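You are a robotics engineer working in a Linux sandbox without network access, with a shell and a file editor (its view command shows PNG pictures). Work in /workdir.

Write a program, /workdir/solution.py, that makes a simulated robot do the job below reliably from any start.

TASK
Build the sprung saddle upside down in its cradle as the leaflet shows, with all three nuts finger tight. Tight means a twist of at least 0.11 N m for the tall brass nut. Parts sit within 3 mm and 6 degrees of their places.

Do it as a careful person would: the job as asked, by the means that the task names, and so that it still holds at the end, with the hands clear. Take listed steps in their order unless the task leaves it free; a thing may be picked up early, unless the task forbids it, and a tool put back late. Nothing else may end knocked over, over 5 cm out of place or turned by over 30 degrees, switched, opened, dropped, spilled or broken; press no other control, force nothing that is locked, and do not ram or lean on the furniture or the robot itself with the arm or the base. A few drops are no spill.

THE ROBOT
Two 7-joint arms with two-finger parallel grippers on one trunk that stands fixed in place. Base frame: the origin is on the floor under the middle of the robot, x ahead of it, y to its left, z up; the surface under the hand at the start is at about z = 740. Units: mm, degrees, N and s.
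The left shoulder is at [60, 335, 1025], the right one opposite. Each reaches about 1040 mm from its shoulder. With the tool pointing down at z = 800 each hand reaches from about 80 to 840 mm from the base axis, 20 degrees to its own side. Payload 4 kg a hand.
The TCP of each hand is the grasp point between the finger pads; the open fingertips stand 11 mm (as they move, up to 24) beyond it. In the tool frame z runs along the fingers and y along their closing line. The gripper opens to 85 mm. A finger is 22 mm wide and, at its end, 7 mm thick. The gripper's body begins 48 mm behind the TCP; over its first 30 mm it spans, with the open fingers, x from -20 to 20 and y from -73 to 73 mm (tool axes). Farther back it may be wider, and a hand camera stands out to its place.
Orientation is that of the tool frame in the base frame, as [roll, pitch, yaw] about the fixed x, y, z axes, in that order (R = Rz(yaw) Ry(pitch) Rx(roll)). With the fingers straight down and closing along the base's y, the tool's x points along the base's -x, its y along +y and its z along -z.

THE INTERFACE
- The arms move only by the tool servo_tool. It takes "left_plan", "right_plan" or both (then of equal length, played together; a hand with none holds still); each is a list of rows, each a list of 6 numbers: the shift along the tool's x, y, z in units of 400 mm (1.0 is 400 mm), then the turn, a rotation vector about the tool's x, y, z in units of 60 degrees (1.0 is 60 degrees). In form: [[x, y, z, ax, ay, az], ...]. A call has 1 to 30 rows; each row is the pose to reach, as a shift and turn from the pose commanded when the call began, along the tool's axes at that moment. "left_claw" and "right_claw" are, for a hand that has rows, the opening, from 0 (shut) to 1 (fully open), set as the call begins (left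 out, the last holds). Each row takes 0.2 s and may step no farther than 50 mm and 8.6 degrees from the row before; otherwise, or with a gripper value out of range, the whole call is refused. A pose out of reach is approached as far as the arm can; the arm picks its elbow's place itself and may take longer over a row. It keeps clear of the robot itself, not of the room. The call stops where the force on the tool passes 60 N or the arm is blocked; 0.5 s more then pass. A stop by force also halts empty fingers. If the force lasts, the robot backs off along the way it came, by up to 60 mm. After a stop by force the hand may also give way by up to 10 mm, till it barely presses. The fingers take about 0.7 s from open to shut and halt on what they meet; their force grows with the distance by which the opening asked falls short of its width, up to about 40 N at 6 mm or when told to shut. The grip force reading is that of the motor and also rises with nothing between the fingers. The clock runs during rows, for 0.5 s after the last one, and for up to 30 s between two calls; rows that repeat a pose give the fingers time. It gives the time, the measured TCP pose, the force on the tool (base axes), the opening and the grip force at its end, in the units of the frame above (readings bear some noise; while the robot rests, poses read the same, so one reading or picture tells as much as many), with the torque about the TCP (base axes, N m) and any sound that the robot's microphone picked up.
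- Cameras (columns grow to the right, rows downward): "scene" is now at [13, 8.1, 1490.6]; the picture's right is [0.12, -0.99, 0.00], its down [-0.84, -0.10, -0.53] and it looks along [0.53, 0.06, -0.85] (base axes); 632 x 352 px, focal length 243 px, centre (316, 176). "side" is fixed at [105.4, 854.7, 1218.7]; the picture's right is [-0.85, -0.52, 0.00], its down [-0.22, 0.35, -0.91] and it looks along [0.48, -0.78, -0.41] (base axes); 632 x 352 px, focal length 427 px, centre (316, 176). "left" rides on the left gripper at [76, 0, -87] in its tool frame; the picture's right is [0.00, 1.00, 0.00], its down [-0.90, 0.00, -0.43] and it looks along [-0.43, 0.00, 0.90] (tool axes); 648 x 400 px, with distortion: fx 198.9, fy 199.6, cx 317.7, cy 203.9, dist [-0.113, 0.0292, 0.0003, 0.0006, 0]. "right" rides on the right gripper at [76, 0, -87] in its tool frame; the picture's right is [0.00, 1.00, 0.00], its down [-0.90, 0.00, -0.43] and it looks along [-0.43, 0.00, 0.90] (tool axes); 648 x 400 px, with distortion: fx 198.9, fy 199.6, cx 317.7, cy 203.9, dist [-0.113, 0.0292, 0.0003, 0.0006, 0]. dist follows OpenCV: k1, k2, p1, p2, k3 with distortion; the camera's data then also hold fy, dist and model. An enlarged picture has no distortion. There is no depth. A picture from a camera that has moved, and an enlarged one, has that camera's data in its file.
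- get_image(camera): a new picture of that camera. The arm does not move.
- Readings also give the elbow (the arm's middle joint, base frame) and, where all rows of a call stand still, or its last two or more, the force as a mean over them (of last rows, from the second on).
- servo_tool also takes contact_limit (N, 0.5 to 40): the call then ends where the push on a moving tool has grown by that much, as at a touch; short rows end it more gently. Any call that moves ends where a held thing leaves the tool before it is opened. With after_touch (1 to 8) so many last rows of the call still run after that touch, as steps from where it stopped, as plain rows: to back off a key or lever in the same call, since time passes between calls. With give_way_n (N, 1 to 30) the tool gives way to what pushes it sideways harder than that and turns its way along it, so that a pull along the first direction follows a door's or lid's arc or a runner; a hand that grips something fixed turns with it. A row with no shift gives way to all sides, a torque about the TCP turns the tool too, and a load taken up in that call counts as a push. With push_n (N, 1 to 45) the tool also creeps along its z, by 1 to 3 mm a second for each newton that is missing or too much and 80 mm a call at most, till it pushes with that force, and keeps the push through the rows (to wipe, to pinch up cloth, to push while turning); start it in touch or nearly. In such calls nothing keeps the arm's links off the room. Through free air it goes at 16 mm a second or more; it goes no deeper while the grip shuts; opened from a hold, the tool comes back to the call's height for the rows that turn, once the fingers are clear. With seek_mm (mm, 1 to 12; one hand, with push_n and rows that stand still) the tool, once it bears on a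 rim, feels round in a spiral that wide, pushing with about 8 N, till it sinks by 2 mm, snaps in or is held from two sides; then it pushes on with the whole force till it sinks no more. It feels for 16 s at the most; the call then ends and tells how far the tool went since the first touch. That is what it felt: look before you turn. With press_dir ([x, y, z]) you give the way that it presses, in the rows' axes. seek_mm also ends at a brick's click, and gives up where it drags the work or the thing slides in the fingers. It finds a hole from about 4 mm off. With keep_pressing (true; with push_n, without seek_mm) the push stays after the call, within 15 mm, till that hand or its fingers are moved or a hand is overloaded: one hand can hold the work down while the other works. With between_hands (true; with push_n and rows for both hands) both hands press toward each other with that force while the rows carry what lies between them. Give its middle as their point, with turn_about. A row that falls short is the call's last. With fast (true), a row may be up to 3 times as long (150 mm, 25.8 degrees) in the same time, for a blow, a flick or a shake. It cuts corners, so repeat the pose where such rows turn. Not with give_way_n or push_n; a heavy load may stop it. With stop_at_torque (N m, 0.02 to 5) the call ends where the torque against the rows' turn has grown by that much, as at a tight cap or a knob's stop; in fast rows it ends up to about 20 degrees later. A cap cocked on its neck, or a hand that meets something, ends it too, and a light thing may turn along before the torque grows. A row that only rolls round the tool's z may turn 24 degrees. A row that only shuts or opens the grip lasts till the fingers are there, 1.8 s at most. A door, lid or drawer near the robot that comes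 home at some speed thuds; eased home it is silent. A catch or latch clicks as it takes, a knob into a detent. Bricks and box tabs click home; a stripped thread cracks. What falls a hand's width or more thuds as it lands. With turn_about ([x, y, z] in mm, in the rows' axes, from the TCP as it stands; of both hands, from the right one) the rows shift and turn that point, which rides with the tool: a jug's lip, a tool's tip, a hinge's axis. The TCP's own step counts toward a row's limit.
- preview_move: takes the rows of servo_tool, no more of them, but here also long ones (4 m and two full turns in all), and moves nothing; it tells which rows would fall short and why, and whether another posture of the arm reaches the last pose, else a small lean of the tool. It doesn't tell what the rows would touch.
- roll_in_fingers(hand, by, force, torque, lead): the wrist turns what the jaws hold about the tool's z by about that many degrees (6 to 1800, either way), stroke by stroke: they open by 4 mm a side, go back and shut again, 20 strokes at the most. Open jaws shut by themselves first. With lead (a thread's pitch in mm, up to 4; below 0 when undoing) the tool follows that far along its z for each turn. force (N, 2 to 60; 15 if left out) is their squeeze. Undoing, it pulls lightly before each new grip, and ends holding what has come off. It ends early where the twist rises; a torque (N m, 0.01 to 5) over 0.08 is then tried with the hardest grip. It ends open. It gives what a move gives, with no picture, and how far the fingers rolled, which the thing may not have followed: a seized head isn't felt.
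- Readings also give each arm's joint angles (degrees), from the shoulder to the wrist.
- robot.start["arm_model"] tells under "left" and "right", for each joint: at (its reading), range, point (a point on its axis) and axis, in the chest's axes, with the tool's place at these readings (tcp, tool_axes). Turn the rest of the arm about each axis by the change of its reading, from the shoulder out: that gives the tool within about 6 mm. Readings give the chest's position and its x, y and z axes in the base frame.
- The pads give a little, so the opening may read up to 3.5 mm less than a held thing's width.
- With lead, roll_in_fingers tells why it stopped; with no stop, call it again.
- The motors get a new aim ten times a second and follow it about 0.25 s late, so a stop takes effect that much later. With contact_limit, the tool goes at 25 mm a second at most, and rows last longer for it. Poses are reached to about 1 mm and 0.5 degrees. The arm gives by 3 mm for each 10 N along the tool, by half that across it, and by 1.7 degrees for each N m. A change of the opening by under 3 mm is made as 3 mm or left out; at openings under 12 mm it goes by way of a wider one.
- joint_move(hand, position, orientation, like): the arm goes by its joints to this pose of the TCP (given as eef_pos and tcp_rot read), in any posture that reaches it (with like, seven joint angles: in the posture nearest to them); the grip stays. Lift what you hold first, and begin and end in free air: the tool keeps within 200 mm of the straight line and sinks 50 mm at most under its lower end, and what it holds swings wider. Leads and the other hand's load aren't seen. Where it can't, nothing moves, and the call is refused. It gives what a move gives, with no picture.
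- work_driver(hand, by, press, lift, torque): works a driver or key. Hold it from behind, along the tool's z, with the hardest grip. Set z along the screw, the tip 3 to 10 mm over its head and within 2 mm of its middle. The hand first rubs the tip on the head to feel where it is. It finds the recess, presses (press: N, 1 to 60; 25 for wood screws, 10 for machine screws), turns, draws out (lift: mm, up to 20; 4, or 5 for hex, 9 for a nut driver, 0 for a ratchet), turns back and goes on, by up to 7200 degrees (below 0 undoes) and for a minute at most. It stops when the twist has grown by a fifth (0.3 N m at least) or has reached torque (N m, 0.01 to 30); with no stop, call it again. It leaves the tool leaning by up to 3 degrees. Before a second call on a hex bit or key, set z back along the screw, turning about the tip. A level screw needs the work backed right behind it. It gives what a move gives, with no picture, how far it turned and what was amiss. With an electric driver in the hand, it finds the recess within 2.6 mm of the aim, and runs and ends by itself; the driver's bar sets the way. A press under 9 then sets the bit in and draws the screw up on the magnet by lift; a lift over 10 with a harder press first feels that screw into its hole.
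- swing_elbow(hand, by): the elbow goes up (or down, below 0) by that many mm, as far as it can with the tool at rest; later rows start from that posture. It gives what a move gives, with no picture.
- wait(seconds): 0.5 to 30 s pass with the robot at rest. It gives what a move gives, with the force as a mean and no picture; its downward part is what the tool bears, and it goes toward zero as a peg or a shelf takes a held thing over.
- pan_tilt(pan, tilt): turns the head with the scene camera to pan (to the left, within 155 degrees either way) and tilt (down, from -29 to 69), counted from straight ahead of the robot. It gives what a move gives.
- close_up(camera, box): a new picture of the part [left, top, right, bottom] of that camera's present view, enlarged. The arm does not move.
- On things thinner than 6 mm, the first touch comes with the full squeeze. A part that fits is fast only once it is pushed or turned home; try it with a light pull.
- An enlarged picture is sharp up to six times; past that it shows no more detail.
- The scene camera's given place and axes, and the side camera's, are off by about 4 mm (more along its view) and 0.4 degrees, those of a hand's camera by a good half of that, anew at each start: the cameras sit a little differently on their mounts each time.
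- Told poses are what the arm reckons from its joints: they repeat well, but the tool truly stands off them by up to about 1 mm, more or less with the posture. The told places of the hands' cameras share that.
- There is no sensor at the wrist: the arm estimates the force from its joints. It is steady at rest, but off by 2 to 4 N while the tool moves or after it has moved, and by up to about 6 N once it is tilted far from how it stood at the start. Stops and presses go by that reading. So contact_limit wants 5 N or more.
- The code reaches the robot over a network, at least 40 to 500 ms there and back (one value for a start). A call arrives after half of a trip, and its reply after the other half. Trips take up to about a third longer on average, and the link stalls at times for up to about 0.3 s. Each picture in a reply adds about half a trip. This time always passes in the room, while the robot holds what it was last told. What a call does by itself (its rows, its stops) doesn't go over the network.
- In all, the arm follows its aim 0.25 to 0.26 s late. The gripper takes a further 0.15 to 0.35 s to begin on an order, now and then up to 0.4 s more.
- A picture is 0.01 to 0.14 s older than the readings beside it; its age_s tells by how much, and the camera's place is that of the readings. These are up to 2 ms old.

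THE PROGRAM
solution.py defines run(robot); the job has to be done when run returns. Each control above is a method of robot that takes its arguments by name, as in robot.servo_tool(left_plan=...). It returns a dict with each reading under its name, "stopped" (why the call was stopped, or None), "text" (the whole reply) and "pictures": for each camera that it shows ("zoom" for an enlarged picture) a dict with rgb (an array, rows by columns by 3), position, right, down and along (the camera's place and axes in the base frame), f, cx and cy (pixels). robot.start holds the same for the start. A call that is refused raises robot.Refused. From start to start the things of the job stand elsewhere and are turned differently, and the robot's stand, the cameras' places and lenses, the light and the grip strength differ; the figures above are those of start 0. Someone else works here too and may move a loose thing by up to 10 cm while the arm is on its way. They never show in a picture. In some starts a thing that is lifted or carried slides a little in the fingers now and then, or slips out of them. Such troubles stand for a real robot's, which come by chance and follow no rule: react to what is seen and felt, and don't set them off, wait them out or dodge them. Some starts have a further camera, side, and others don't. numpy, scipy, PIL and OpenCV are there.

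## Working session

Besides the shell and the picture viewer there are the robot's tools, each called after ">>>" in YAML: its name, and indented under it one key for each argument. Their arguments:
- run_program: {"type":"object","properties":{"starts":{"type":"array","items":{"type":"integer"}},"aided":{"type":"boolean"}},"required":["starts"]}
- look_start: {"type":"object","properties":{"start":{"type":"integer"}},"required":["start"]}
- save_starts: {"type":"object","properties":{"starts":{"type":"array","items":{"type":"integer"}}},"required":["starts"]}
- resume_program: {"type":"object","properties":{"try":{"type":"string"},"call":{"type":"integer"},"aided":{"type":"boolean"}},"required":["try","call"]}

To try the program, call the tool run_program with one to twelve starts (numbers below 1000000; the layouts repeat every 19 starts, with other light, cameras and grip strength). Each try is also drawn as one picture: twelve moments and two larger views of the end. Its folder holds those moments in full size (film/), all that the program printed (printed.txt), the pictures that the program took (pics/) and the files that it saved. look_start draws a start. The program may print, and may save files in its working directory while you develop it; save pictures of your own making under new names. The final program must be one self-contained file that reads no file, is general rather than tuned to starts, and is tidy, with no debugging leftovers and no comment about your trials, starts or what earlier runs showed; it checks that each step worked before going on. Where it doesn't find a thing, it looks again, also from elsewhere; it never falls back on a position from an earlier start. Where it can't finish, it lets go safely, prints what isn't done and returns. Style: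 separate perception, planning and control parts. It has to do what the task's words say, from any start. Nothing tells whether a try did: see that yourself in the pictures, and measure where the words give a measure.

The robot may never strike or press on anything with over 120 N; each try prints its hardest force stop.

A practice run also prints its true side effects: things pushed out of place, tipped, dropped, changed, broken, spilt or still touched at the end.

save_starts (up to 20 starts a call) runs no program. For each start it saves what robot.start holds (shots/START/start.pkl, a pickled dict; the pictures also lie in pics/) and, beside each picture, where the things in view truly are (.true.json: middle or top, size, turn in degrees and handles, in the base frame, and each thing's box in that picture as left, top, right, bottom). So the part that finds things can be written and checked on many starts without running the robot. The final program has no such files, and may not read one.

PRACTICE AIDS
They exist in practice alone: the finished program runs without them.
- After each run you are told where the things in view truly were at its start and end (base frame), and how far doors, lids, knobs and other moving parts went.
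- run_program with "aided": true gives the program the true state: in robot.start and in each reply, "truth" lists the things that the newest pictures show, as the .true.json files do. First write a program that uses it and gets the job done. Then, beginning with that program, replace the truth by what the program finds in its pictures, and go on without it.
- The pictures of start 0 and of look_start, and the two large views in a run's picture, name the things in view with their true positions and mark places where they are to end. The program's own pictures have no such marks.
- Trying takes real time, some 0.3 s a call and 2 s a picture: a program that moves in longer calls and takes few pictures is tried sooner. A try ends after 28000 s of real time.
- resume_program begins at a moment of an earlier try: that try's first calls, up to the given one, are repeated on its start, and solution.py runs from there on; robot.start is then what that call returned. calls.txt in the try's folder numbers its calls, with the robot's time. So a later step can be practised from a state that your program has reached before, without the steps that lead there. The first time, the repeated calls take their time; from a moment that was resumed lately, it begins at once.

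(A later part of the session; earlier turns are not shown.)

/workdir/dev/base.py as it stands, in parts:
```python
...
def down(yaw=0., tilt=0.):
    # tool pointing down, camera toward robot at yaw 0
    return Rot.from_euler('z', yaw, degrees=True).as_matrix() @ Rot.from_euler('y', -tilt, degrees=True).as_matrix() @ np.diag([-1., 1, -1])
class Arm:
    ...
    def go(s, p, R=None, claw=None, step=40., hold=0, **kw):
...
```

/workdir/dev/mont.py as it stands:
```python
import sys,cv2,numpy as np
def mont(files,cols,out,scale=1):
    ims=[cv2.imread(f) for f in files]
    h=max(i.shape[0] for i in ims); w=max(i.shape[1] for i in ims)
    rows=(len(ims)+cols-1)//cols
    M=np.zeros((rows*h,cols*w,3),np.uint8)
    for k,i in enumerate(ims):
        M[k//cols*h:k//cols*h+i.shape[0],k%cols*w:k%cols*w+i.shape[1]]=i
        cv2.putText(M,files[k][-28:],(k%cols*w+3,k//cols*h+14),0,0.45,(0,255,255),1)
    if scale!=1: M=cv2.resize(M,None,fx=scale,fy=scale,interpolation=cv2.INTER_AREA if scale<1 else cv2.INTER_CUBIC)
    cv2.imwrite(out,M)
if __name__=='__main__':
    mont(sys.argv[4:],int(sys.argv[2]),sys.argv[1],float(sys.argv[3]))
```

>>> run_program:
  starts: [0]
  aided: true

```text
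start 0: the program ran to its end; ended at 7 s after 15 calls; force stops 0; side effects: none; picture: runs/002_start0/film.png
truly, at the start (base frame, mm): black spring seat middle [625.0, -115.0, 765.0], turned -90.0 degrees; orange buffer middle [388.0, 57.0, 767.0], turned -4.0 degrees; chrome coil spring middle [362.0, -105.0, 769.0], turned 72.0 degrees; silver spring cap middle [625.0, -190.0, 764.0], turned -90.0 degrees; black spring seat middle [555.0, -115.0, 765.0], turned -90.0 degrees; orange buffer middle [400.0, -167.0, 767.0], turned 150.0 degrees; chrome coil spring middle [443.0, -380.0, 763.0], turned 80.0 degrees; silver spring cap middle [555.0, -190.0, 764.0], turned -90.0 degrees; white nose bush middle [640.0, -364.0, 751.0], turned -25.0 degrees; black rail frame middle [500.0, 340.0, 780.0], turned 0.0 degrees; red reflector bracket middle [505.0, 480.0, 778.0], turned -90.0 degrees; tall brass nut middle [649.0, -298.0, 754.0], turned 105.0 degrees; tall brass nut middle [496.0, -86.0, 754.0], turned -149.0 degrees; tall brass nut middle [484.0, -235.0, 754.0], turned -132.0 degrees; brown saddle top middle [555.0, 95.0, 803.0], turned -90.0 degrees; saddle job board middle [525.0, 95.0, 768.0], turned -90.0 degrees
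truly, at the end (base frame, mm): black spring seat middle [625.0, -115.0, 765.0], turned -90.0 degrees; orange buffer middle [388.0, 57.0, 767.0], turned -4.0 degrees; chrome coil spring middle [362.0, -105.0, 769.0], turned 72.0 degrees; silver spring cap middle [625.0, -190.0, 764.0], turned -90.0 degrees; black spring seat middle [555.0, -115.0, 765.0], turned -90.0 degrees; orange buffer middle [400.0, -167.0, 767.0], turned 150.0 degrees; chrome coil spring middle [443.0, -380.0, 763.0], turned 80.0 degrees; silver spring cap middle [555.0, -190.0, 764.0], turned -90.0 degrees; white nose bush middle [640.0, -364.0, 751.0], turned -25.0 degrees; black rail frame middle [500.0, 340.0, 780.0], turned 0.0 degrees; red reflector bracket middle [505.0, 480.0, 778.0], turned -90.0 degrees; tall brass nut middle [649.0, -298.0, 754.0], turned 105.0 degrees; tall brass nut middle [496.0, -86.0, 754.0], turned -149.0 degrees; tall brass nut middle [484.0, -235.0, 754.0], turned -132.0 degrees; saddle leaflet middle [843.0, 119.0, 873.0], turned -100.0 degrees; brown saddle top middle [555.0, 95.0, 803.0], turned -90.0 degrees
ys(['stopped', 'text', 'time', 'left_eef_pos', 'left_tcp_rot', 'left_ft_force', 'left_moment', 'left_grip_width', 'left_grip_force', 'left_joint angles', 'left_elbow', 'right_eef_pos', 'right_tcp_rot', 'right_ft_force', 'right_moment', 'right_grip_width', 'right_grip_force', 'right_joint angles', 'right_elbow', "left joints allow a turn about the tool's z of", 'chest position', 'chest axes', 'head pan, tilt', 'truth', 'pictures']) dict_keys([])
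time: 3.5
left_eef_pos: [430.3, 419.7, 1100.1]
left_tcp_rot: [-180.0, 0.0, -179.9]
left_ft_force: [1.3, 1.4, -0.3]
left_moment: [-0.16, 0.31, 0.12]
left_grip_width: 85.1
left_grip_force: 0.0
left_joint angles: [-60.8, 19.4, -65.7, 84.9, 17.6, 87.0, 175.4]
left_elbow: [116.9, 451.0, 1424.1]
right_eef_pos: [525.9, -364.9, 1012.3]
right_tcp_rot: [-179.9, 0.1, -179.8]
right_ft_force: [0.4, 0.1, 0.0]
right_moment: [0.14, 0.0, -0.06]
right_grip_width: 85.1
right_grip_force: 0.1
right_joint angles: [31.5, 30.8, 58.7, 84.9, -26.4, 79.0, -151.3]
right_elbow: [252.0, -222.1, 1384.1]
chest position: [-0.0, 0.0, 1024.8]
chest axes: [[1.0, 0.0, 0.0], [0.0, 1.0, 0.0], [0.0, 0.0, 1.0]]
head pan, tilt: [2.9, 40.1]
taken
2.71 times; it has an f, cx and cy of its own
{'position': array([  29.8,    4.4, 1515.2]), 'right': array([ 0.0506, -0.9987,  0.    ]), 'down': array([-0.6428, -0.0326, -0.7653]), 'along': array([ 0.7644,  0.0387, -0.6436]), 'f': 658.5, 'cx': 305.2, 'cy': 205.8, 'age_s': 0.022, 'rgb': (352, 632, 3)}
time: 6.2
left_eef_pos: [659.8, 129.3, 1010.1]
left_tcp_rot: [-179.7, 44.8, -179.6]
left_ft_force: [-0.5, 3.3, -1.1]
left_moment: [-0.21, -0.01, -0.3]
left_grip_width: 85.1
left_grip_force: 0.1
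left_joint angles: [1.3, 29.7, -38.7, 99.4, 77.0, 39.2, 93.1]
left_elbow: [265.0, 332.2, 1391.9]
right_eef_pos: [525.8, -364.9, 1012.2]
right_tcp_rot: [-179.9, 0.1, -179.8]
right_ft_force: [0.5, -0.1, 0.1]
right_moment: [0.15, 0.0, 0.03]
right_grip_width: 85.1
right_grip_force: 0.2
right_joint angles: [31.6, 30.8, 58.7, 84.9, -26.4, 79.0, -151.3]
right_elbow: [252.0, -222.1, 1384.1]
left joints allow a turn about the tool's z of: [80.0, -360.0]
chest position: [-0.0, 0.0, 1024.8]
chest axes: [[1.0, -0.0001, 0.0], [0.0001, 1.0, 0.0], [0.0, 0.0, 1.0]]
head pan, tilt: [2.9, 40.1]
taken
{'position': array([ 545.4,  128.7, 1018.4]), 'right': array([-0.0024,  1.    , -0.0028]), 'down': array([0.3328, 0.0034, 0.9429]), 'along': array([ 0.9429,  0.0014, -0.3328]), 'f': 548.3, 'cx': 9.8, 'cy': 288.2, 'age_s': 0.046, 'rgb': (398, 648, 3)}
```

```bash
cd /workdir; ls runs/002_start0 runs/002_start0/pics runs/002_start0/film; cat runs/002_start0/calls.txt; head -30 runs/002_start0/printed.txt; python3 dev/mont.py dev/m1.png 3 1 runs/002_start0/pics/*.png
```

```text
runs/002_start0:
calls.txt
film
film.png
pics
printed.txt
solution.py

runs/002_start0/film:
00_0s.png
01_0s.png
02_0s.png
03_4s.png
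04_4s.png
05_4s.png
06_4s.png
07_4s.png
08_4s.png
09_7s.png
10_7s.png
11_7s.png

runs/002_start0/pics:
000_left.json
000_left.png
000_right.json
000_right.png
000_scene.json
000_scene.png
000_side.json
000_side.png
003_scene.json
003_scene.png
004_zoom.json
004_zoom.png
006_left.json
006_left.png
007_zoom.json
007_zoom.png
008_zoom.json
008_zoom.png
009_zoom.json
009_zoom.png
010_zoom.json
010_zoom.png
011_zoom.json
011_zoom.png
012_zoom.json
012_zoom.png
013_zoom.json
013_zoom.png
014_zoom.json
014_zoom.png
015_zoom.json
015_zoom.png
1 2.2 s servo_tool
2 3.5 s pan_tilt
3 3.5 s get_image
4 3.6 s close_up
5 6.2 s servo_tool
6 6.3 s get_image
7 6.4 s close_up
8 6.5 s close_up
9 6.6 s close_up
10 6.7 s close_up
11 6.8 s close_up
12 6.9 s close_up
13 7.0 s close_up
14 7.1 s close_up
15 7.2 s close_up
time: 2.2
left_eef_pos: [430.5, 419.9, 1100.5]
left_tcp_rot: [-179.8, 0.2, 180.0]
left_ft_force: [1.4, 1.4, -0.2]
left_moment: [-0.17, 0.31, 0.1]
left_grip_width: 85.1
left_grip_force: 0.2
left_joint angles: [-61.1, 19.4, -66.0, 84.8, 17.5, 87.0, 175.5]
left_elbow: [117.1, 452.0, 1424.0]
right_eef_pos: [526.0, -364.9, 1012.2]
right_tcp_rot: [-179.9, 0.1, -179.8]
right_ft_force: [0.6, 0.1, -0.2]
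right_moment: [0.13, 0.01, -0.04]
right_grip_width: 85.1
right_grip_force: 0.1
right_joint angles: [31.5, 30.8, 58.7, 84.8, -26.4, 79.1, -151.3]
right_elbow: [252.0, -221.8, 1383.2]
left joints allow a turn about the tool's z of: [40.0, -360.0]
chest position: [-0.0, 0.0, 1024.8]
chest axes: [[1.0, 0.0, 0.0], [0.0, 1.0, 0.0], [0.0, 0.0, 1.0]]
head pan, tilt: [6.7, 58.0]
dict_keys(['stopped', 'text', 'time', 'left_eef_pos', 'left_tcp_rot', 'left_ft_force', 'left_moment', 'left_grip_width', 'left_grip_force', 'left_joint angles', 'left_elbow', 'right_eef_pos', 'right_tcp_rot', 'right_ft_force', 'right_moment', 'right_grip_width', 'right_grip_force', 'right_joint angles', 'right_elbow', "left joints allow a turn about the tool's z of", 'chest position', 'chest axes', 'head pan, tilt', 'truth', 'pictures']) dict_keys([])
time: 3.5
left_eef_pos: [430.3, 419.7, 1100.1]
left_tcp_rot: [-180.0, 0.0, -179.9]
left_ft_force: [1.3, 1.4, -0.3]
left_moment: [-0.16, 0.31, 0.12]
left_grip_width: 85.1
left_grip_force: 0.0
left_joint angles: [-60.8, 19.4, -65.7, 84.9, 17.6, 87.0, 175.4]
```

View /workdir/dev/m1.png

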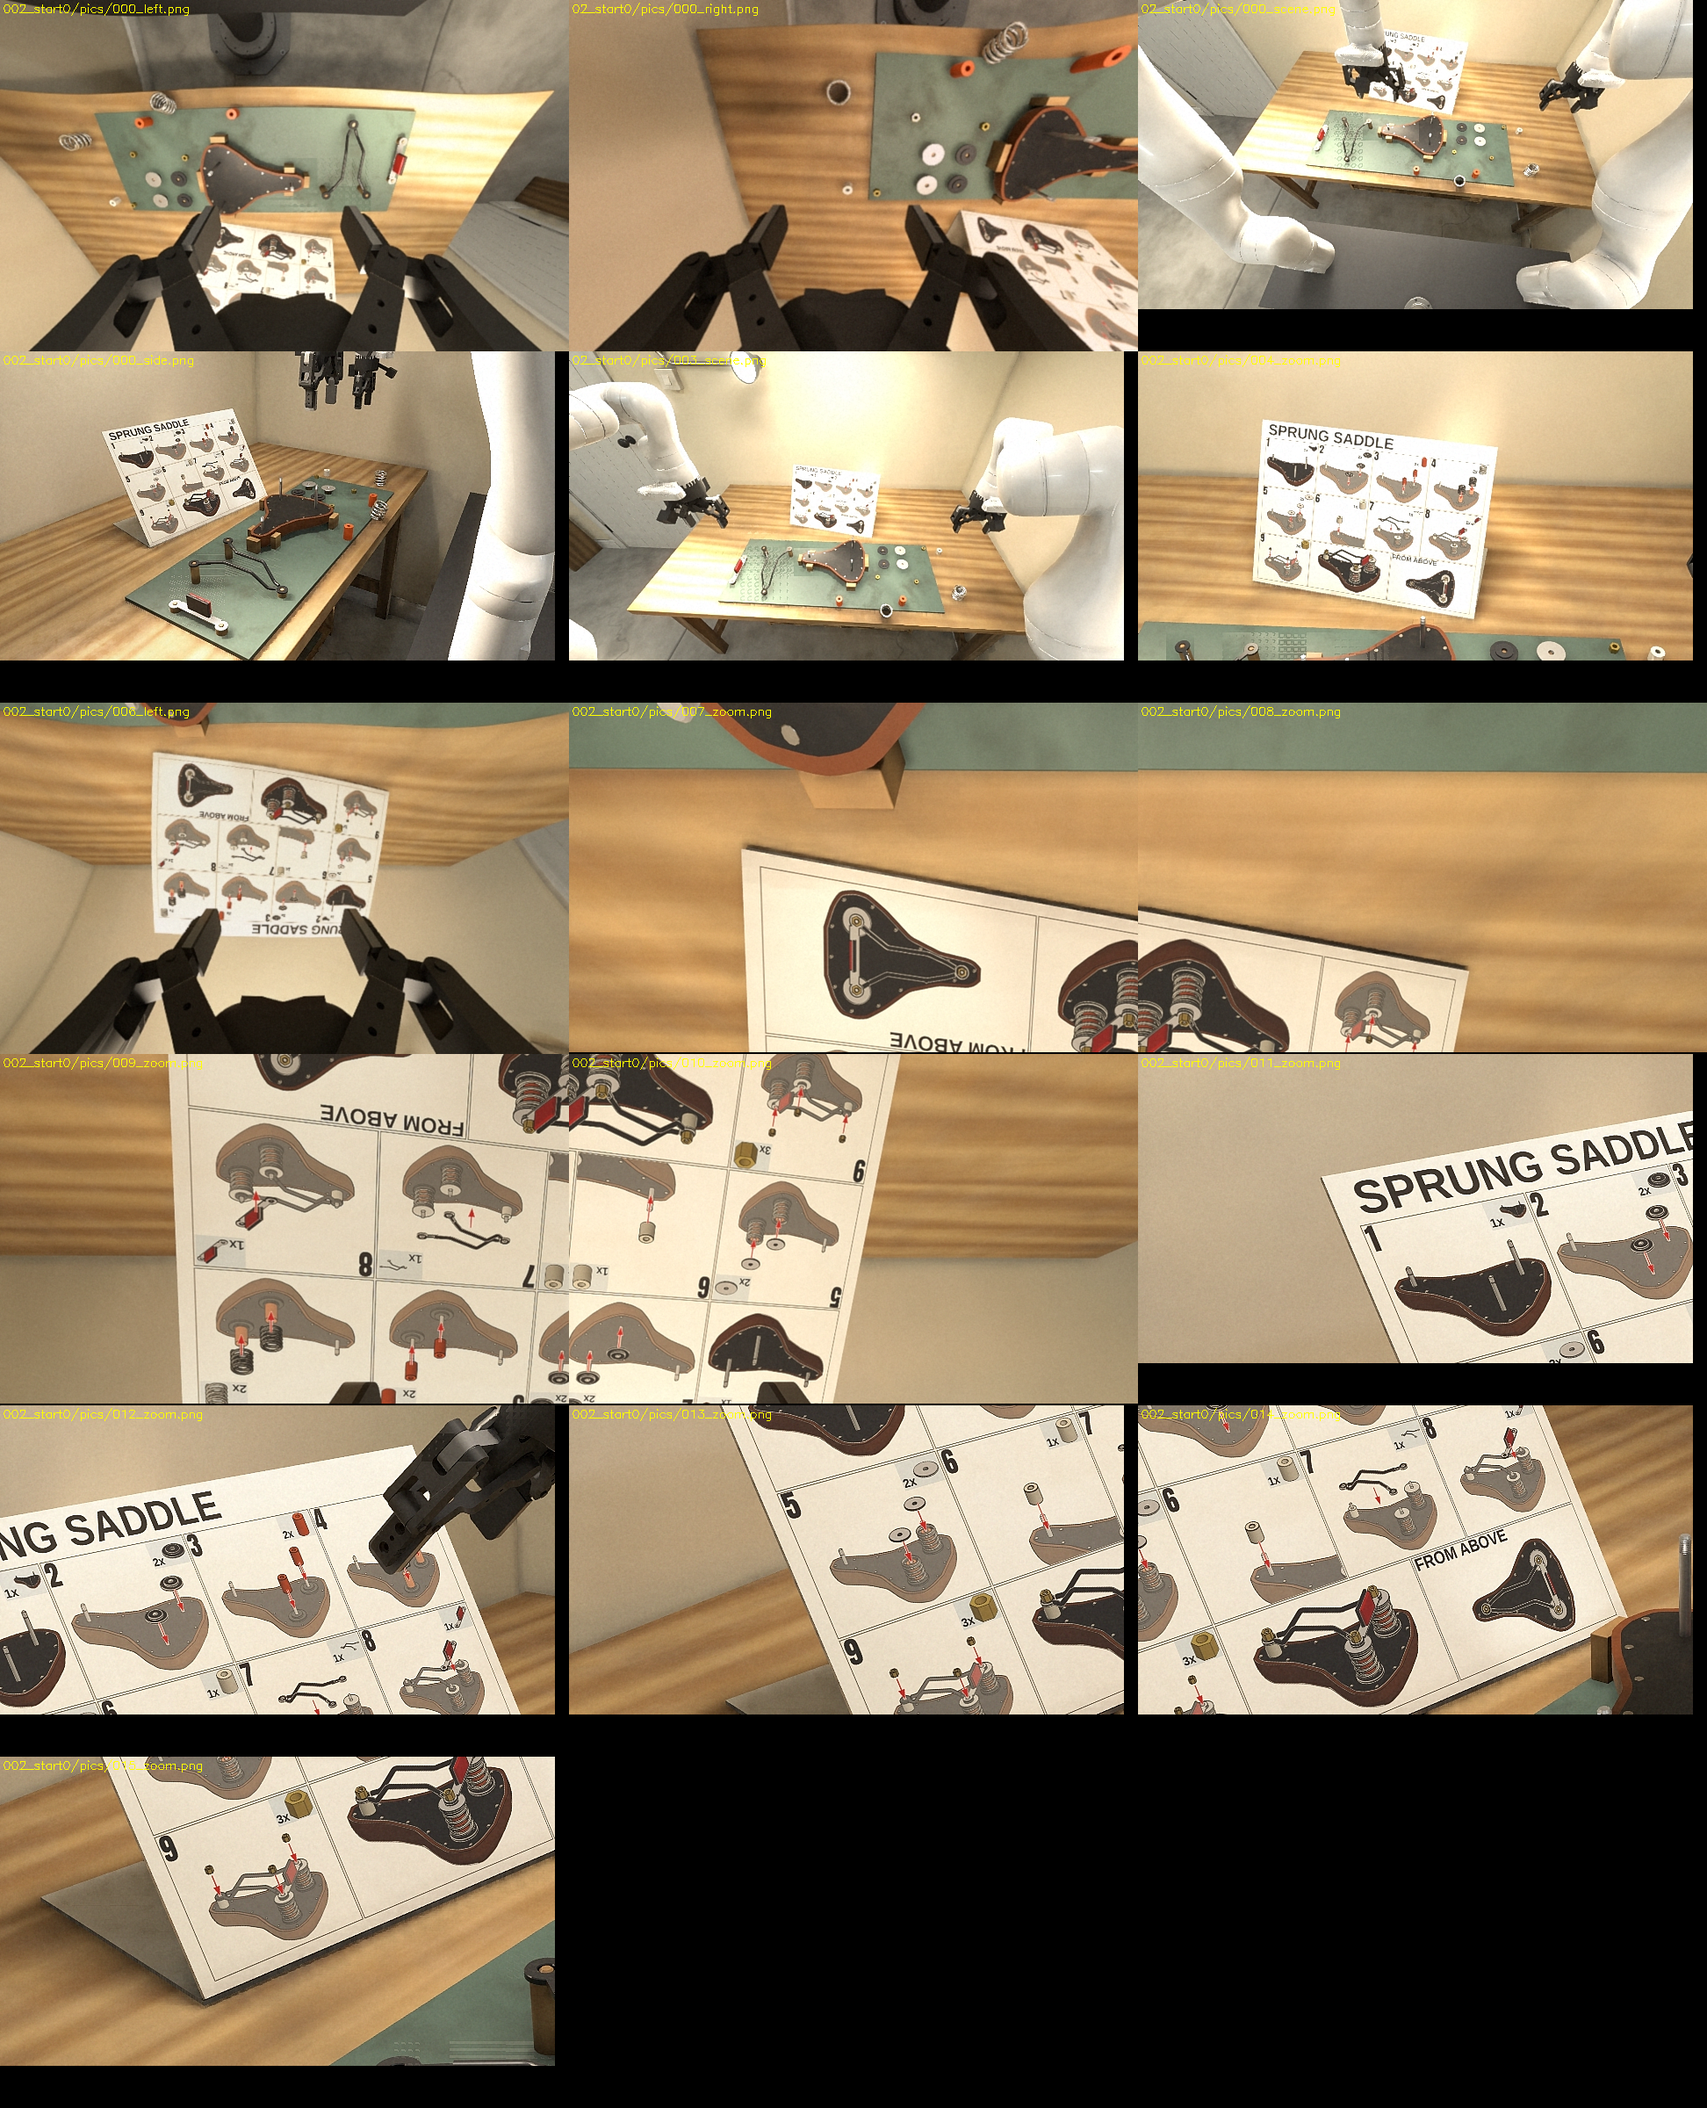

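```bash
cd /workdir; cat >> dev/base.py <<'E'
def project(pic, P):
    P = np.atleast_2d(np.array(P, float)) - pic['position']
    z = P @ pic['along']; x = P @ pic['right']/z; y = P @ pic['down']/z
    if 'dist' in pic:
        k1, k2, p1, p2, k3 = pic['dist']; r2 = x*x+y*y; g = 1+k1*r2+k2*r2*r2+k3*r2**3
        x, y = x*g+2*p1*x*y+p2*(r2+2*x*x), y*g+p1*(r2+2*y*y)+2*p2*x*y
    return np.stack([pic['f']*x+pic['cx'], pic.get('fy', pic['f'])*y+pic['cy']], 1)
def zoom_at(robot, cam, pic, P, mag=6.):
    u, v = project(pic, P)[0]; H, W = pic['rgb'].shape[:2]
    w, h = W/mag, H/mag
    l = float(np.clip(u-w/2, 0, W-w)); t = float(np.clip(v-h/2, 0, H-h))
    return robot.close_up(camera=cam, box=[l, t, l+w, t+h])['pictures']['zoom']
E
cat dev/base.py > solution.py; cat >> solution.py <<'E'
def run(robot):
    st={'r':robot.start}
    print(robot.start['truth'])
    L=Arm(robot,'left',st); R=Arm(robot,'right',st)
    side=robot.start['pictures']['side']
    L.go([430,420,1100])
    for P in ([505,480,778],[500,340,780],[555,200,800],[555,20,815],[590,-150,765]):
        zoom_at(robot,'side',side,P,5)
    r=R.go([440,-150,900],down(0,30))
    pic=robot.get_image(camera='right')['pictures']['right']
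    for P in ([555,-115,765],[555,-190,765],[496,-86,754],[555,20,815]):
        zoom_at(robot,'right',pic,P,5 if P[2]<800 else 2)
    r=R.go([440,-370,830],down(0,0))
    pic=robot.get_image(camera='right')['pictures']['right']
    for P in ([443,-380,763],[640,-364,751]):
        zoom_at(robot,'right',pic,P,4 if P[0]<500 else 6)
    r=R.go([440,-370,1000],down(0,0))
    r=L.go([555,340,900],down(0,0))
    pic=robot.get_image(camera='left')['pictures']['left']
    for P in ([500,340,780],[505,480,778]):
        zoom_at(robot,'left',pic,P,1.6)
    r=L.go([600,95,950],down(0,0))
    pic=robot.get_image(camera='left')['pictures']['left']
    zoom_at(robot,'left',pic,[555,95,800],1.7)
E
```

```text
(no output)
```

>>> run_program:
  starts: [0]
  aided: true

```text
start 0: the program ran to its end; ended at 14 s after 24 calls; force stops 0; side effects: none; picture: runs/003_start0/film.png
truly, at the start (base frame, mm): black spring seat middle [625.0, -115.0, 765.0], turned -90.0 degrees; orange buffer middle [388.0, 57.0, 767.0], turned -4.0 degrees; chrome coil spring middle [362.0, -105.0, 769.0], turned 72.0 degrees; silver spring cap middle [625.0, -190.0, 764.0], turned -90.0 degrees; black spring seat middle [555.0, -115.0, 765.0], turned -90.0 degrees; orange buffer middle [400.0, -167.0, 767.0], turned 150.0 degrees; chrome coil spring middle [443.0, -380.0, 763.0], turned 80.0 degrees; silver spring cap middle [555.0, -190.0, 764.0], turned -90.0 degrees; white nose bush middle [640.0, -364.0, 751.0], turned -25.0 degrees; black rail frame middle [500.0, 340.0, 780.0], turned 0.0 degrees; red reflector bracket middle [505.0, 480.0, 778.0], turned -90.0 degrees; tall brass nut middle [649.0, -298.0, 754.0], turned 105.0 degrees; tall brass nut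 middle [496.0, -86.0, 754.0], turned -149.0 degrees; tall brass nut middle [484.0, -235.0, 754.0], turned -132.0 degrees; brown saddle top middle [555.0, 95.0, 803.0], turned -90.0 degrees; saddle job board middle [525.0, 95.0, 768.0], turned -90.0 degrees
truly, at the end (base frame, mm): black spring seat middle [625.0, -115.0, 765.0], turned -90.0 degrees; orange buffer middle [388.0, 57.0, 767.0], turned -4.0 degrees; chrome coil spring middle [362.0, -105.0, 769.0], turned 72.0 degrees; silver spring cap middle [625.0, -190.0, 764.0], turned -90.0 degrees; black spring seat middle [555.0, -115.0, 765.0], turned -90.0 degrees; orange buffer middle [400.0, -167.0, 767.0], turned 150.0 degrees; chrome coil spring middle [443.0, -380.0, 763.0], turned 80.0 degrees; silver spring cap middle [555.0, -190.0, 764.0], turned -90.0 degrees; white nose bush middle [640.0, -364.0, 751.0], turned -25.0 degrees; black rail frame middle [500.0, 340.0, 780.0], turned 0.0 degrees; red reflector bracket middle [505.0, 480.0, 778.0], turned -90.0 degrees; tall brass nut middle [649.0, -298.0, 754.0], turned 105.0 degrees; tall brass nut middle [496.0, -86.0, 754.0], turned -149.0 degrees; tall brass nut middle [484.0, -235.0, 754.0], turned -132.0 degrees; brown saddle top middle [555.0, 95.0, 803.0], turned -90.0 degrees; saddle job board middle [525.0, 95.0, 768.0], turned -90.0 degrees
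[{'name': 'black spring seat', 'centre': [625.0, -115.0, 765.0], 'size': [46.0, 46.0, 8.0], 'yaw': -90.0, 'tilt': 0, 'foot_top_z': [761.0, 769.0]}, {'name': 'orange buffer', 'centre': [388.0, 57.0, 767.0], 'size': [23.0, 23.0, 36.0], 'yaw': -4.0, 'tilt': 0, 'foot_top_z': [749.0, 785.0]}, {'name': 'chrome coil spring', 'centre': [362.0, -105.0, 769.0], 'size': [42.0, 42.0, 46.0], 'yaw': 72.0, 'tilt': 20, 'foot_top_z': [738.0, 799.0]}, {'name': 'silver spring cap', 'centre': [625.0, -190.0, 764.0], 'size': [46.0, 46.0, 7.0], 'yaw': -90.0, 'tilt': 0, 'foot_top_z': [761.0, 768.0]}, {'name': 'black spring seat', 'centre': [555.0, -115.0, 765.0], 'size': [46.0, 46.0, 8.0], 'yaw': -90.0, 'tilt': 0, 'foot_top_z': [761.0, 769.0]}, {'name': 'orange buffer', 'centre': [400.0, -167.0, 767.0], 'size': [23.0, 23.0, 36.0], 'yaw': 150.0, 'tilt': 0, 'foot_top_z': [749.0, 785.0]}, {'name': 'chrome coil spring', 'centre': [443.0, -380.0, 763.0], 'size': [42.0, 42.0, 46.0], 'yaw': 80.0, 'tilt': 0, 'foot_top_z': [740.0, 786.0]}, {'name': 'silver spring cap', 'centre': [555.0, -190.0, 764.0], 'size': [46.0, 46.0, 7.0], 'yaw': -90.0, 'tilt': 0, 'foot_top_z': [761.0, 768.0]}, {'name': 'white nose bush', 'centre': [640.0, -364.0, 751.0], 'size': [22.0, 22.0, 22.0], 'yaw': -25.0, 'tilt': 0, 'foot_top_z': [740.0, 762.0]}, {'name': 'black rail frame', 'centre': [500.0, 340.0, 780.0], 'size': [199.0, 133.0, 42.0], 'yaw': 0.0, 'tilt': 0, 'foot_top_z': [759.0, 801.0]}, {'name': 'red reflector bracket', 'centre': [505.0, 480.0, 778.0], 'size': [24.0, 133.0, 34.0], 'yaw': -90.0, 'tilt': 0, 'foot_top_z': [761.0, 795.0]}, {'name': 'tall brass nut', 'centre': [649.0, -298.0, 754.0], 'size': [14.0, 16.0, 11.0], 'yaw': 105.0, 'tilt': 0, 'foot_top_z': [749.0, 760.0]}, {'name': 'tall brass nut', 'centre': [496.0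, -86.0, 754.0], 'size': [14.0, 16.0, 11.0], 'yaw': -149.0, 'tilt': 0, 'foot_top_z': [749.0, 760.0]}, {'name': 'tall brass nut', 'centre': [484.0, -235.0, 754.0], 'size': [14.0, 16.0, 11.0], 'yaw': -132.0, 'tilt': 0, 'foot_top_z': [749.0, 760.0]}, {'name': 'brown saddle top', 'centre': [555.0, 95.0, 803.0], 'size': [260.0, 205.0, 109.0], 'yaw': -90.0, 'tilt': 0, 'foot_top_z': [749.0, 858.0]}, {'name': 'saddle job board', 'centre': [525.0, 95.0, 768.0], 'size': [820.0, 300.0, 56.0], 'yaw': -90.0, 'tilt': 0, 'foot_top_z': [740.0, 796.0]}]
```

```bash
cd /workdir; python3 dev/mont.py dev/m1.png 3 1 runs/003_start0/pics/*zoom.png
```

```text
(no output)
```

View /workdir/dev/m1.png

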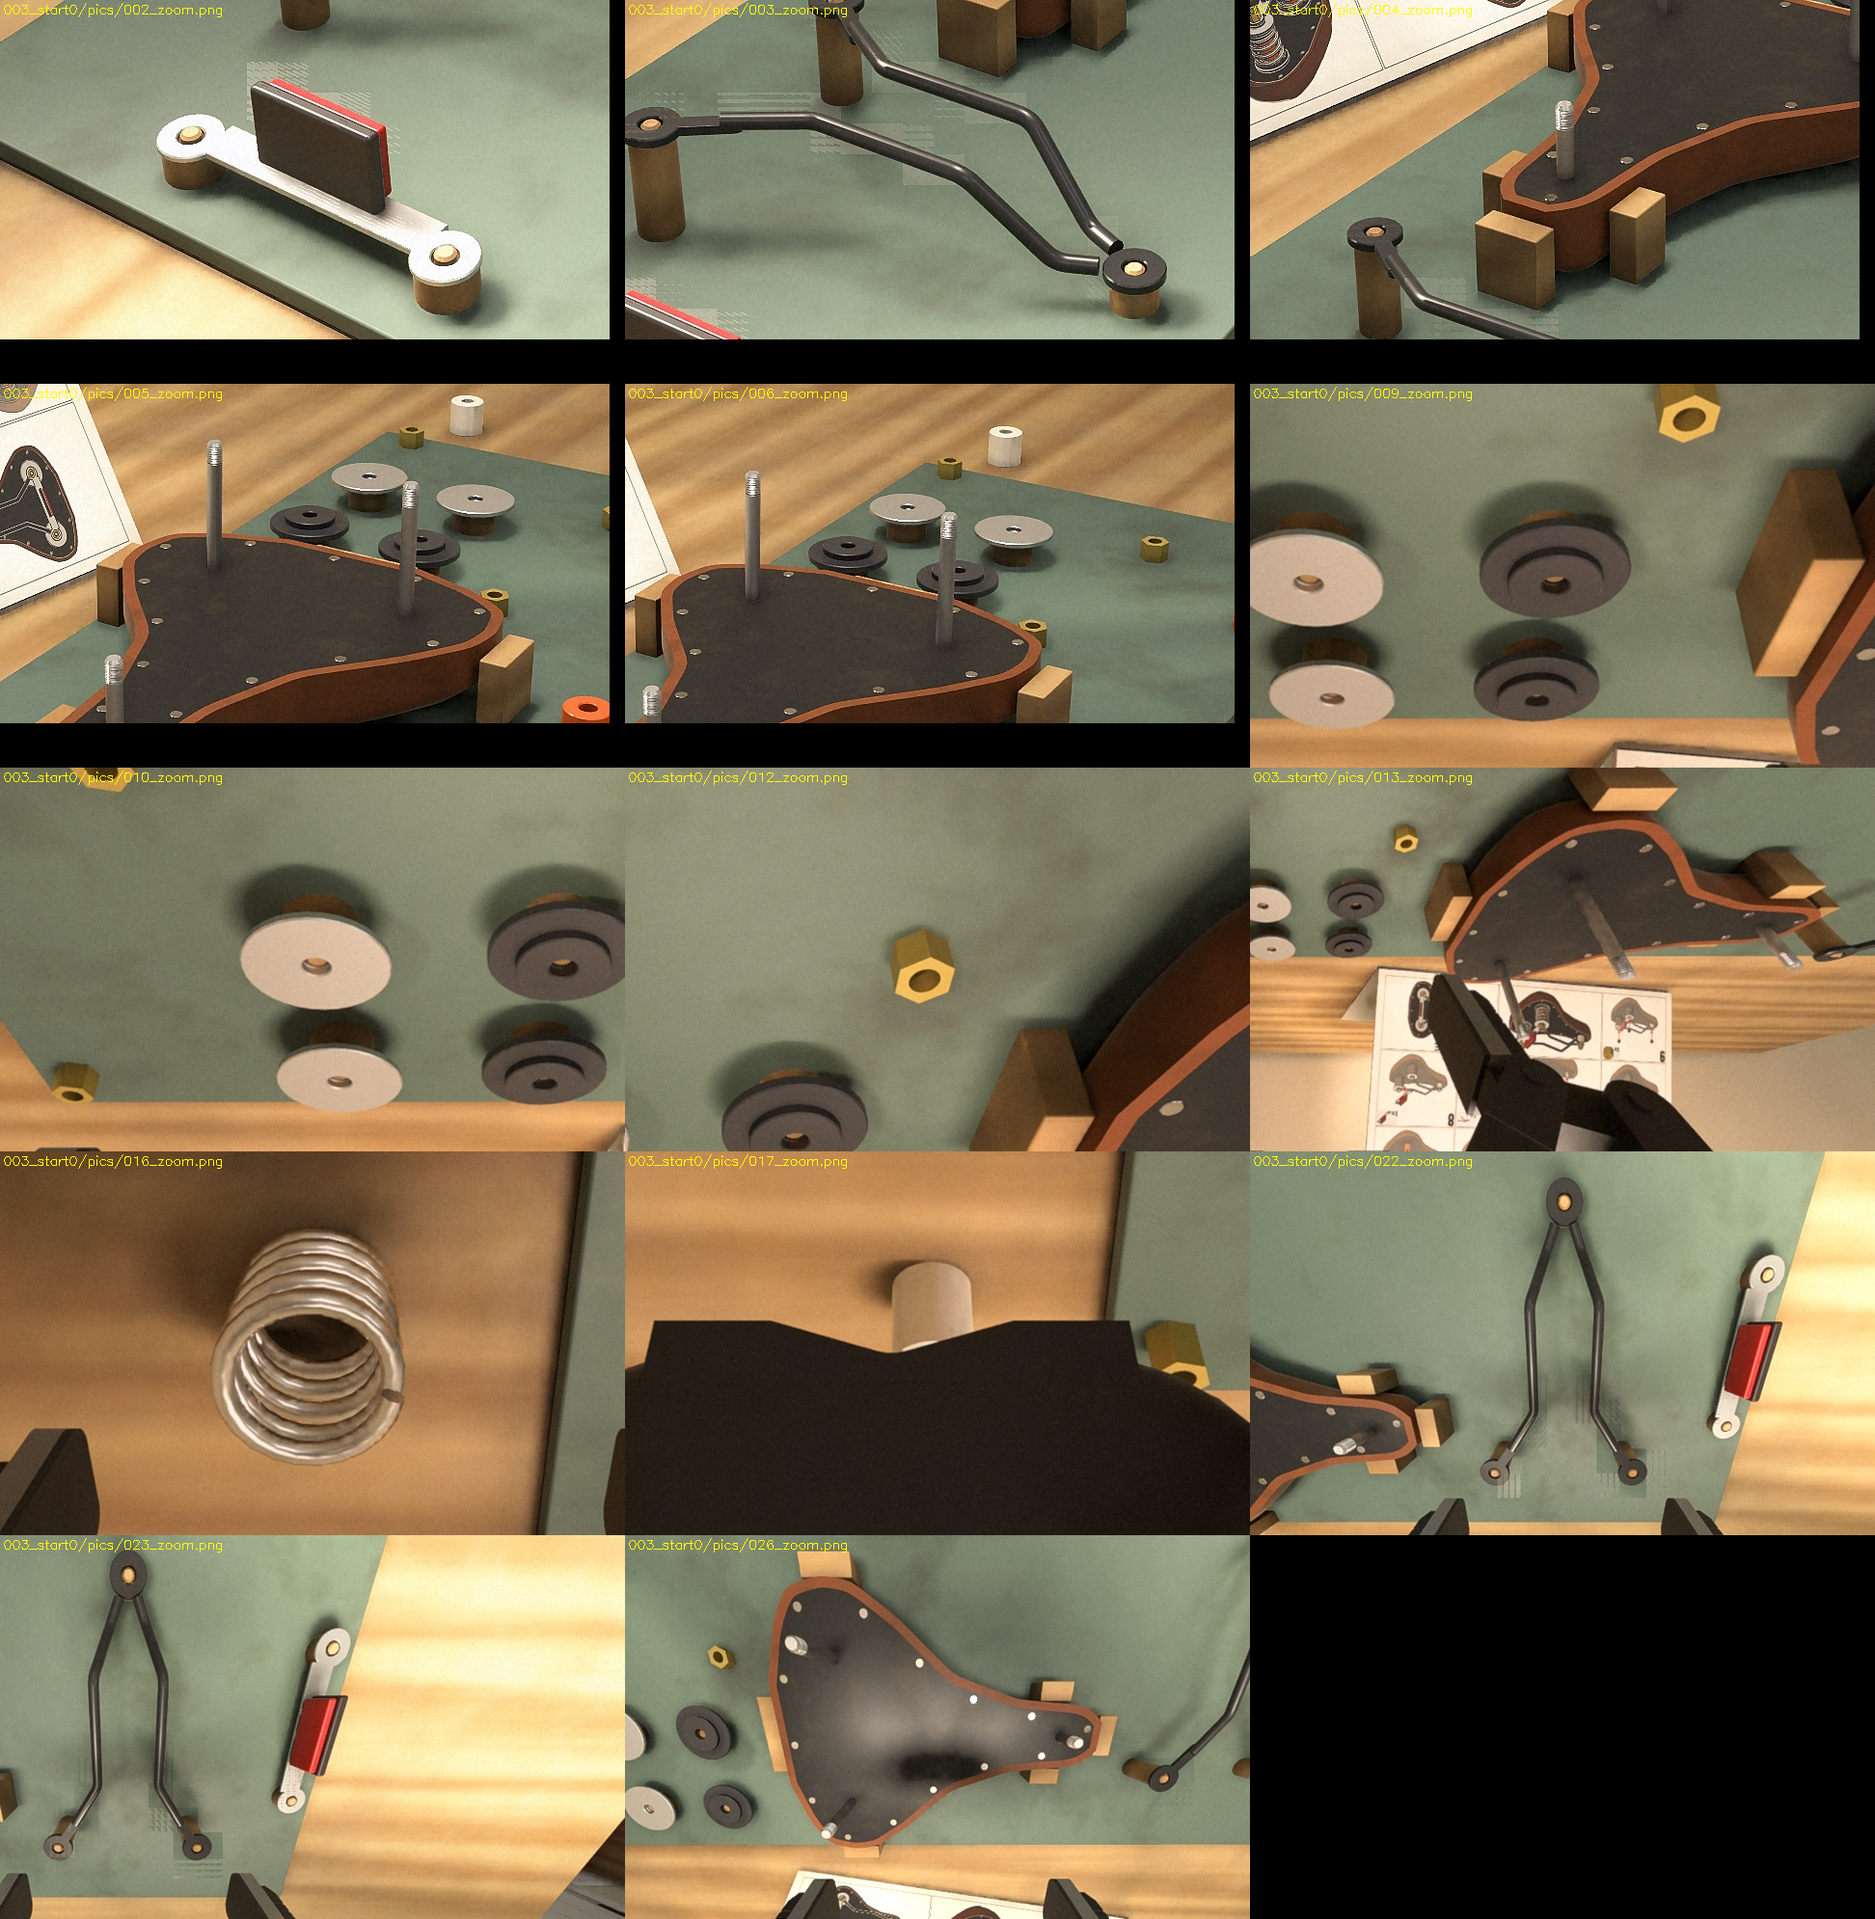

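```bash
cd /workdir; cat > dev/base.py <<'E'
import math, pickle, numpy as np, cv2
from scipy.spatial.transform import Rotation as Rot
def rpy(r): return Rot.from_euler('xyz', r, degrees=True).as_matrix()
def rz(a): return Rot.from_euler('z', a, degrees=True).as_matrix()
def ry(a): return Rot.from_euler('y', a, degrees=True).as_matrix()
def down(yaw=0., tilt=0.):
    # tool down; camera at azimuth yaw from the TCP; tilt>0 leans the body toward the camera side
    return rz(yaw) @ ry(tilt) @ np.diag([1., -1, -1])
SH={'left':np.array([60,335,1025.]),'right':np.array([60,-335,1025.])}
LOG=[]
class Arm:
    def __init__(s, robot, side, st):
        s.robot, s.side, s.st = robot, side, st
    def meas(s):
        return np.array(s.st['r'][s.side+'_eef_pos'], float), rpy(s.st['r'][s.side+'_tcp_rot'])
    def go(s, p, R=None, claw=None, step=40., hold=2, **kw):
        p0, R0 = s.meas()
        p = np.array(p, float); R = R0 if R is None else R
        def split(R):
            z=R[:,2]; ax=np.cross([0,0,-1],z); n=np.linalg.norm(ax)
            sw=ax/n*math.atan2(n,-z[2]) if n>1e-9 else np.zeros(3)
            T=Rot.from_rotvec(-sw).as_matrix()@R
            return sw, math.degrees(math.atan2(T[1,0],T[0,0]))
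        s0,y0=split(R0); s1,y1=split(R)
        j7=s.st['r'][s.side+'_joint angles'][6]
        az=lambda q: math.degrees(math.atan2(q[1]-SH[s.side][1],q[0]-SH[s.side][0]))
        sg=1
        dy=(y1-y0+180)%360-180
        pred=lambda d: j7+sg*((az(p)-az(p0))-d)*(1 if s.side=='left' else -1)
        if abs(pred(dy))>178: dy-=360*np.sign(dy)
        n = max(1, math.ceil(np.linalg.norm(p-p0)/step), math.ceil((abs(dy)+math.degrees(np.linalg.norm(s1-s0)))/8))
        poses=[(p0+(p-p0)*k/n, Rot.from_rotvec(s0+(s1-s0)*k/n).as_matrix()@down(y0+dy*k/n)) for k in range(1,n+1)]
        poses+=[poses[-1]]*hold
        pb,Rb=p0,R0
        for i in range(0,len(poses),20):
            ch=poses[i:i+20]
            rows=[list(Rb.T@(q-pb)/400)+list(Rot.from_matrix(Rb.T@Q).as_rotvec(degrees=True)/60) for q,Q in ch]
            a = {s.side+'_plan': rows, **kw}
            if claw is not None: a[s.side+'_claw'] = claw
            r = s.robot.servo_tool(**a); s.st['r'] = r
            pb,Rb=ch[-1]
            if r['stopped']: print('STOPPED',r['stopped']); break
        q,Q=s.meas()
        print(s.side,'t',r['time'],'err',np.round(q-p,2),np.round(Rot.from_matrix(Q@R.T).as_rotvec(degrees=True),2),r[s.side+'_joint angles'],'F',r[s.side+'_ft_force'],'w',r[s.side+'_grip_width'])
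        return r
    def view(s, P, dist, yaw, tilt=0., off=15., claw=None):
        # camera looks at P along a ray `off` degrees from the tool z toward the TCP
        R=down(yaw,tilt); o=math.radians(off)
        d=R@np.array([-math.sin(o),0,math.cos(o)])
        return s.go(np.array(P)-dist*d-R@np.array([76,0,-87.]),R,claw=claw)
    def shot(s, P, mag, tag=''):
        p,R=s.meas(); k=s.robot.start['pictures'][s.side]
        pic=dict(k); pic.update(position=p+R@np.array([76,0,-87.]),right=R[:,1],down=R@np.array([-.9022,0,-.4315]),along=R@np.array([-.4315,0,.9022]))
        return zoom_at(s.robot,s.side,pic,P,mag,tag)
def project(pic, P):
    P = np.atleast_2d(np.array(P, float)) - pic['position']
    z = P @ pic['along']; x = P @ pic['right']/z; y = P @ pic['down']/z
    if 'dist' in pic:
        k1, k2, p1, p2, k3 = pic['dist']; r2 = x*x+y*y; g = 1+k1*r2+k2*r2*r2+k3*r2**3
        x, y = x*g+2*p1*x*y+p2*(r2+2*x*x), y*g+p1*(r2+2*y*y)+2*p2*x*y
    return np.stack([pic['f']*x+pic['cx'], pic.get('fy', pic['f'])*y+pic['cy']], 1)
def zoom_at(robot, cam, pic, P, mag=6., tag=''):
    u, v = project(pic, P)[0]; H, W = pic['rgb'].shape[:2]
    w, h = W/mag, H/mag
    l = float(np.clip(u-w/2, 0, W-w)); t = float(np.clip(v-h/2, 0, H-h))
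    r=robot.close_up(camera=cam, box=[l, t, l+w, t+h])
    z=r['pictures']['zoom']
    LOG.append(dict(tag=tag,cam=cam,pic=z,box=[l,t,l+w,t+h],r={k:v for k,v in r.items() if k!='pictures'}))
    pickle.dump(LOG,open('log.pkl','wb'))
    return z
E
cat dev/base.py > solution.py; cat >> solution.py <<'E'
def run(robot):
    st={'r':robot.start}
    T={t['name']:t for t in robot.start['truth']}
    B=np.array(T['saddle job board']['centre'][:2]+[749.])
    L=Arm(robot,'left',st); R=Arm(robot,'right',st)
    L.go([400,400,1100],down(90))
    p,_=R.meas(); R.go(p,down(-90))
    for k in range(4):
        r=robot.wait(seconds=0.5); print(r['time'],r.get('right_eef_pos'),r.get('right_tcp_rot'),r.get('right_ft_force'))
    print(r['text'])
    C=B+[65,-247,15]
    for yaw,tilt,dist in ((-130,0,260),(-65,0,260),(0,0,260),(65,0,260),(130,0,260),(90,-25,300),(-90,25,260),(-90,0,340)):
        R.view(C,dist,yaw,tilt)
        R.shot(C,3.,'discs')
    R.go([400,-400,1100],down(-90))
    for k in range(3):
        pass
E
```

```text
(no output)
```

>>> run_program:
  starts: [1]
  aided: true

```text
start 1: the program ran to its end; ended at 57 s after 26 calls; force stops 0; side effects: none; picture: runs/004_start1/film.png
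truly, at the start (base frame, mm): black spring seat middle [525.0, -115.0, 765.0], turned -90.0 degrees; orange buffer middle [243.0, -257.0, 758.0], turned -93.0 degrees; chrome coil spring middle [280.0, -71.0, 772.0], turned -10.0 degrees; silver spring cap middle [525.0, -190.0, 764.0], turned -90.0 degrees; black spring seat middle [455.0, -115.0, 765.0], turned -90.0 degrees; orange buffer middle [425.0, -359.0, 758.0], turned -2.0 degrees; chrome coil spring middle [320.0, -268.0, 772.0], turned -146.0 degrees; silver spring cap middle [455.0, -190.0, 764.0], turned -90.0 degrees; white nose bush middle [563.0, -314.0, 760.0], turned 60.0 degrees; black rail frame middle [400.0, 340.0, 780.0], turned 0.0 degrees; red reflector bracket middle [405.0, 480.0, 778.0], turned -90.0 degrees; tall brass nut middle [584.0, -192.0, 749.0], turned -143.0 degrees; tall brass nut middle [628.0, -141.0, 745.0], turned 44.0 degrees; tall brass nut middle [460.0, -256.0, 754.0], turned 59.0 degrees; brown saddle top middle [455.0, 95.0, 803.0], turned -90.0 degrees; saddle job board middle [425.0, 95.0, 768.0], turned -90.0 degrees
truly, at the end (base frame, mm): black spring seat middle [525.0, -115.0, 765.0], turned -90.0 degrees; orange buffer middle [243.0, -257.0, 758.0], turned -93.0 degrees; chrome coil spring middle [280.0, -71.0, 772.0], turned -10.0 degrees; silver spring cap middle [525.0, -190.0, 764.0], turned -90.0 degrees; black spring seat middle [455.0, -115.0, 765.0], turned -90.0 degrees; orange buffer middle [425.0, -359.0, 758.0], turned -2.0 degrees; chrome coil spring middle [320.0, -268.0, 772.0], turned -146.0 degrees; silver spring cap middle [455.0, -190.0, 764.0], turned -90.0 degrees; white nose bush middle [563.0, -314.0, 760.0], turned 60.0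 degrees; black rail frame middle [400.0, 340.0, 780.0], turned 0.0 degrees; red reflector bracket middle [405.0, 480.0, 778.0], turned -90.0 degrees; tall brass nut middle [584.0, -192.0, 749.0], turned -143.0 degrees; tall brass nut middle [628.0, -141.0, 745.0], turned 44.0 degrees; tall brass nut middle [460.0, -256.0, 754.0], turned 59.0 degrees
left t 8.8 err [ 0.5 -0.5  0.1] [-0.2 -0.1  0.1] [6.9, 4.4, 20.7, 92.2, -1.8, 83.6, -76.0] F [0.5, -2.6, 1.5] w 85.2
right t 17.7 err [ 0.  -0.4  0. ] [ 0.1 -0.1 -0. ] [-5.9, 16.5, -17.1, 92.6, 5.0, 71.5, -102.2] F [-0.1, -2.1, -0.6] w 85.2
19.1 [467.5, -278.2, 1020.8] [-179.9, 0.1, -90.0] [-0.1, -2.1, -0.5]
20.5 [467.5, -278.2, 1020.8] [-179.9, 0.1, -90.0] [-0.1, -2.2, -0.4]
21.8 [467.5, -278.2, 1020.8] [-179.9, 0.1, -90.0] [-0.1, -2.2, -0.5]
23.2 [467.5, -278.2, 1020.8] [-179.9, 0.1, -90.0] [-0.1, -2.2, -0.4]
time: 23.2
left_eef_pos: [400.6, 399.4, 1100.1]
left_tcp_rot: [179.9, 0.2, 90.0]
left_ft_force: [1.1, -2.8, 0.8]
left_mean force: [1.0, -2.95, 0.8]
left_moment: [0.41, 0.31, -0.03]
left_grip_width: 85.2
left_grip_force: 0.3
left_joint angles: [6.9, 4.4, 20.7, 92.2, -1.8, 83.6, -76.0]
left_elbow: [94.9, 332.1, 1443.9]
right_eef_pos: [467.5, -278.2, 1020.8]
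right_tcp_rot: [-179.9, 0.1, -90.0]
right_ft_force: [-0.1, -2.2, -0.4]
right_mean force: [-0.11, -2.25, -0.49]
right_moment: [0.45, -0.04, -0.05]
right_grip_width: 85.2
right_grip_force: 0.1
right_joint angles: [-5.9, 16.5, -17.1, 92.6, 5.0, 71.5, -102.1]
right_elbow: [176.0, -347.9, 1429.1]
chest position: [-0.0, 0.2, 1024.9]
chest axes: [[1.0, 0.0, 0.0], [0.0, 1.0, 0.0], [0.0, 0.0, 1.0]]
head pan, tilt: [22.8, 60.0]
right t 25.7 err [-0.4  -0.07 -0.04] [0.  0.  0.1] [15.9, 29.1, -10.5, 91.2, 5.9, 60.3, -158.0] F [-0.4, -1.8, 0.8] w 85.2
right t 29.3 err [-0.02  0.01 -0.54] [ 0.04 -0.09 -0.2 ] [6.1, 30.3, -26.3, 92.5, 14.8, 60.7, -101.8] F [-0.4, -0.7, 1.8] w 85.2
right t 32.9 err [-0.39  0.    0.56] [-0.2  0.1 -0.1] [-5.1, 33.8, -44.0, 93.4, 25.7, 63.5, -45.9] F [-1.9, -0.5, 1.1] w 85.2
right t 36.4 err [ 0.18 -0.21 -0.04] [0.04 0.09 0.1 ] [-14.4, 41.3, -61.4, 92.9, 38.2, 69.3, 9.9] F [-0.4, 0.2, 0.0] w 85.2
right t 40.0 err [ 0.3   0.17 -0.14] [ 0.05 -0.22 -0.1 ] [-17.9, 50.8, -76.0, 91.1, 50.3, 78.4, 65.9] F [-0.4, -0.4, 0.6] w 85.2
right t 43.6 err [0.   0.91 1.03] [-0.1   0.09  0.34] [-48.4, 53.5, -83.7, 98.5, 34.5, 63.4, 52.0] F [-1.2, -0.9, -0.3] w 85.2
right t 50.9 err [ 0.3  -1.12 -0.74] [-0.1  -0.09 -0.14] [-23.8, 30.9, -31.5, 102.6, -12.3, 49.2, -85.9] F [-1.9, -1.5, 2.1] w 85.2
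right t 53.4 err [0.7  0.2  0.29] [0.2 0.1 0. ] [5.4, 24.7, -23.1, 84.6, 9.7, 72.7, -119.5] F [-1.3, -0.3, 0.8] w 85.2
right t 56.7 err [-0.7 -0.6  0.1] [-0.1  0.2 -0. ] [-23.0, 5.2, -12.4, 91.2, 1.2, 83.8, -79.5] F [1.2, -0.6, 2.2] w 85.2
```

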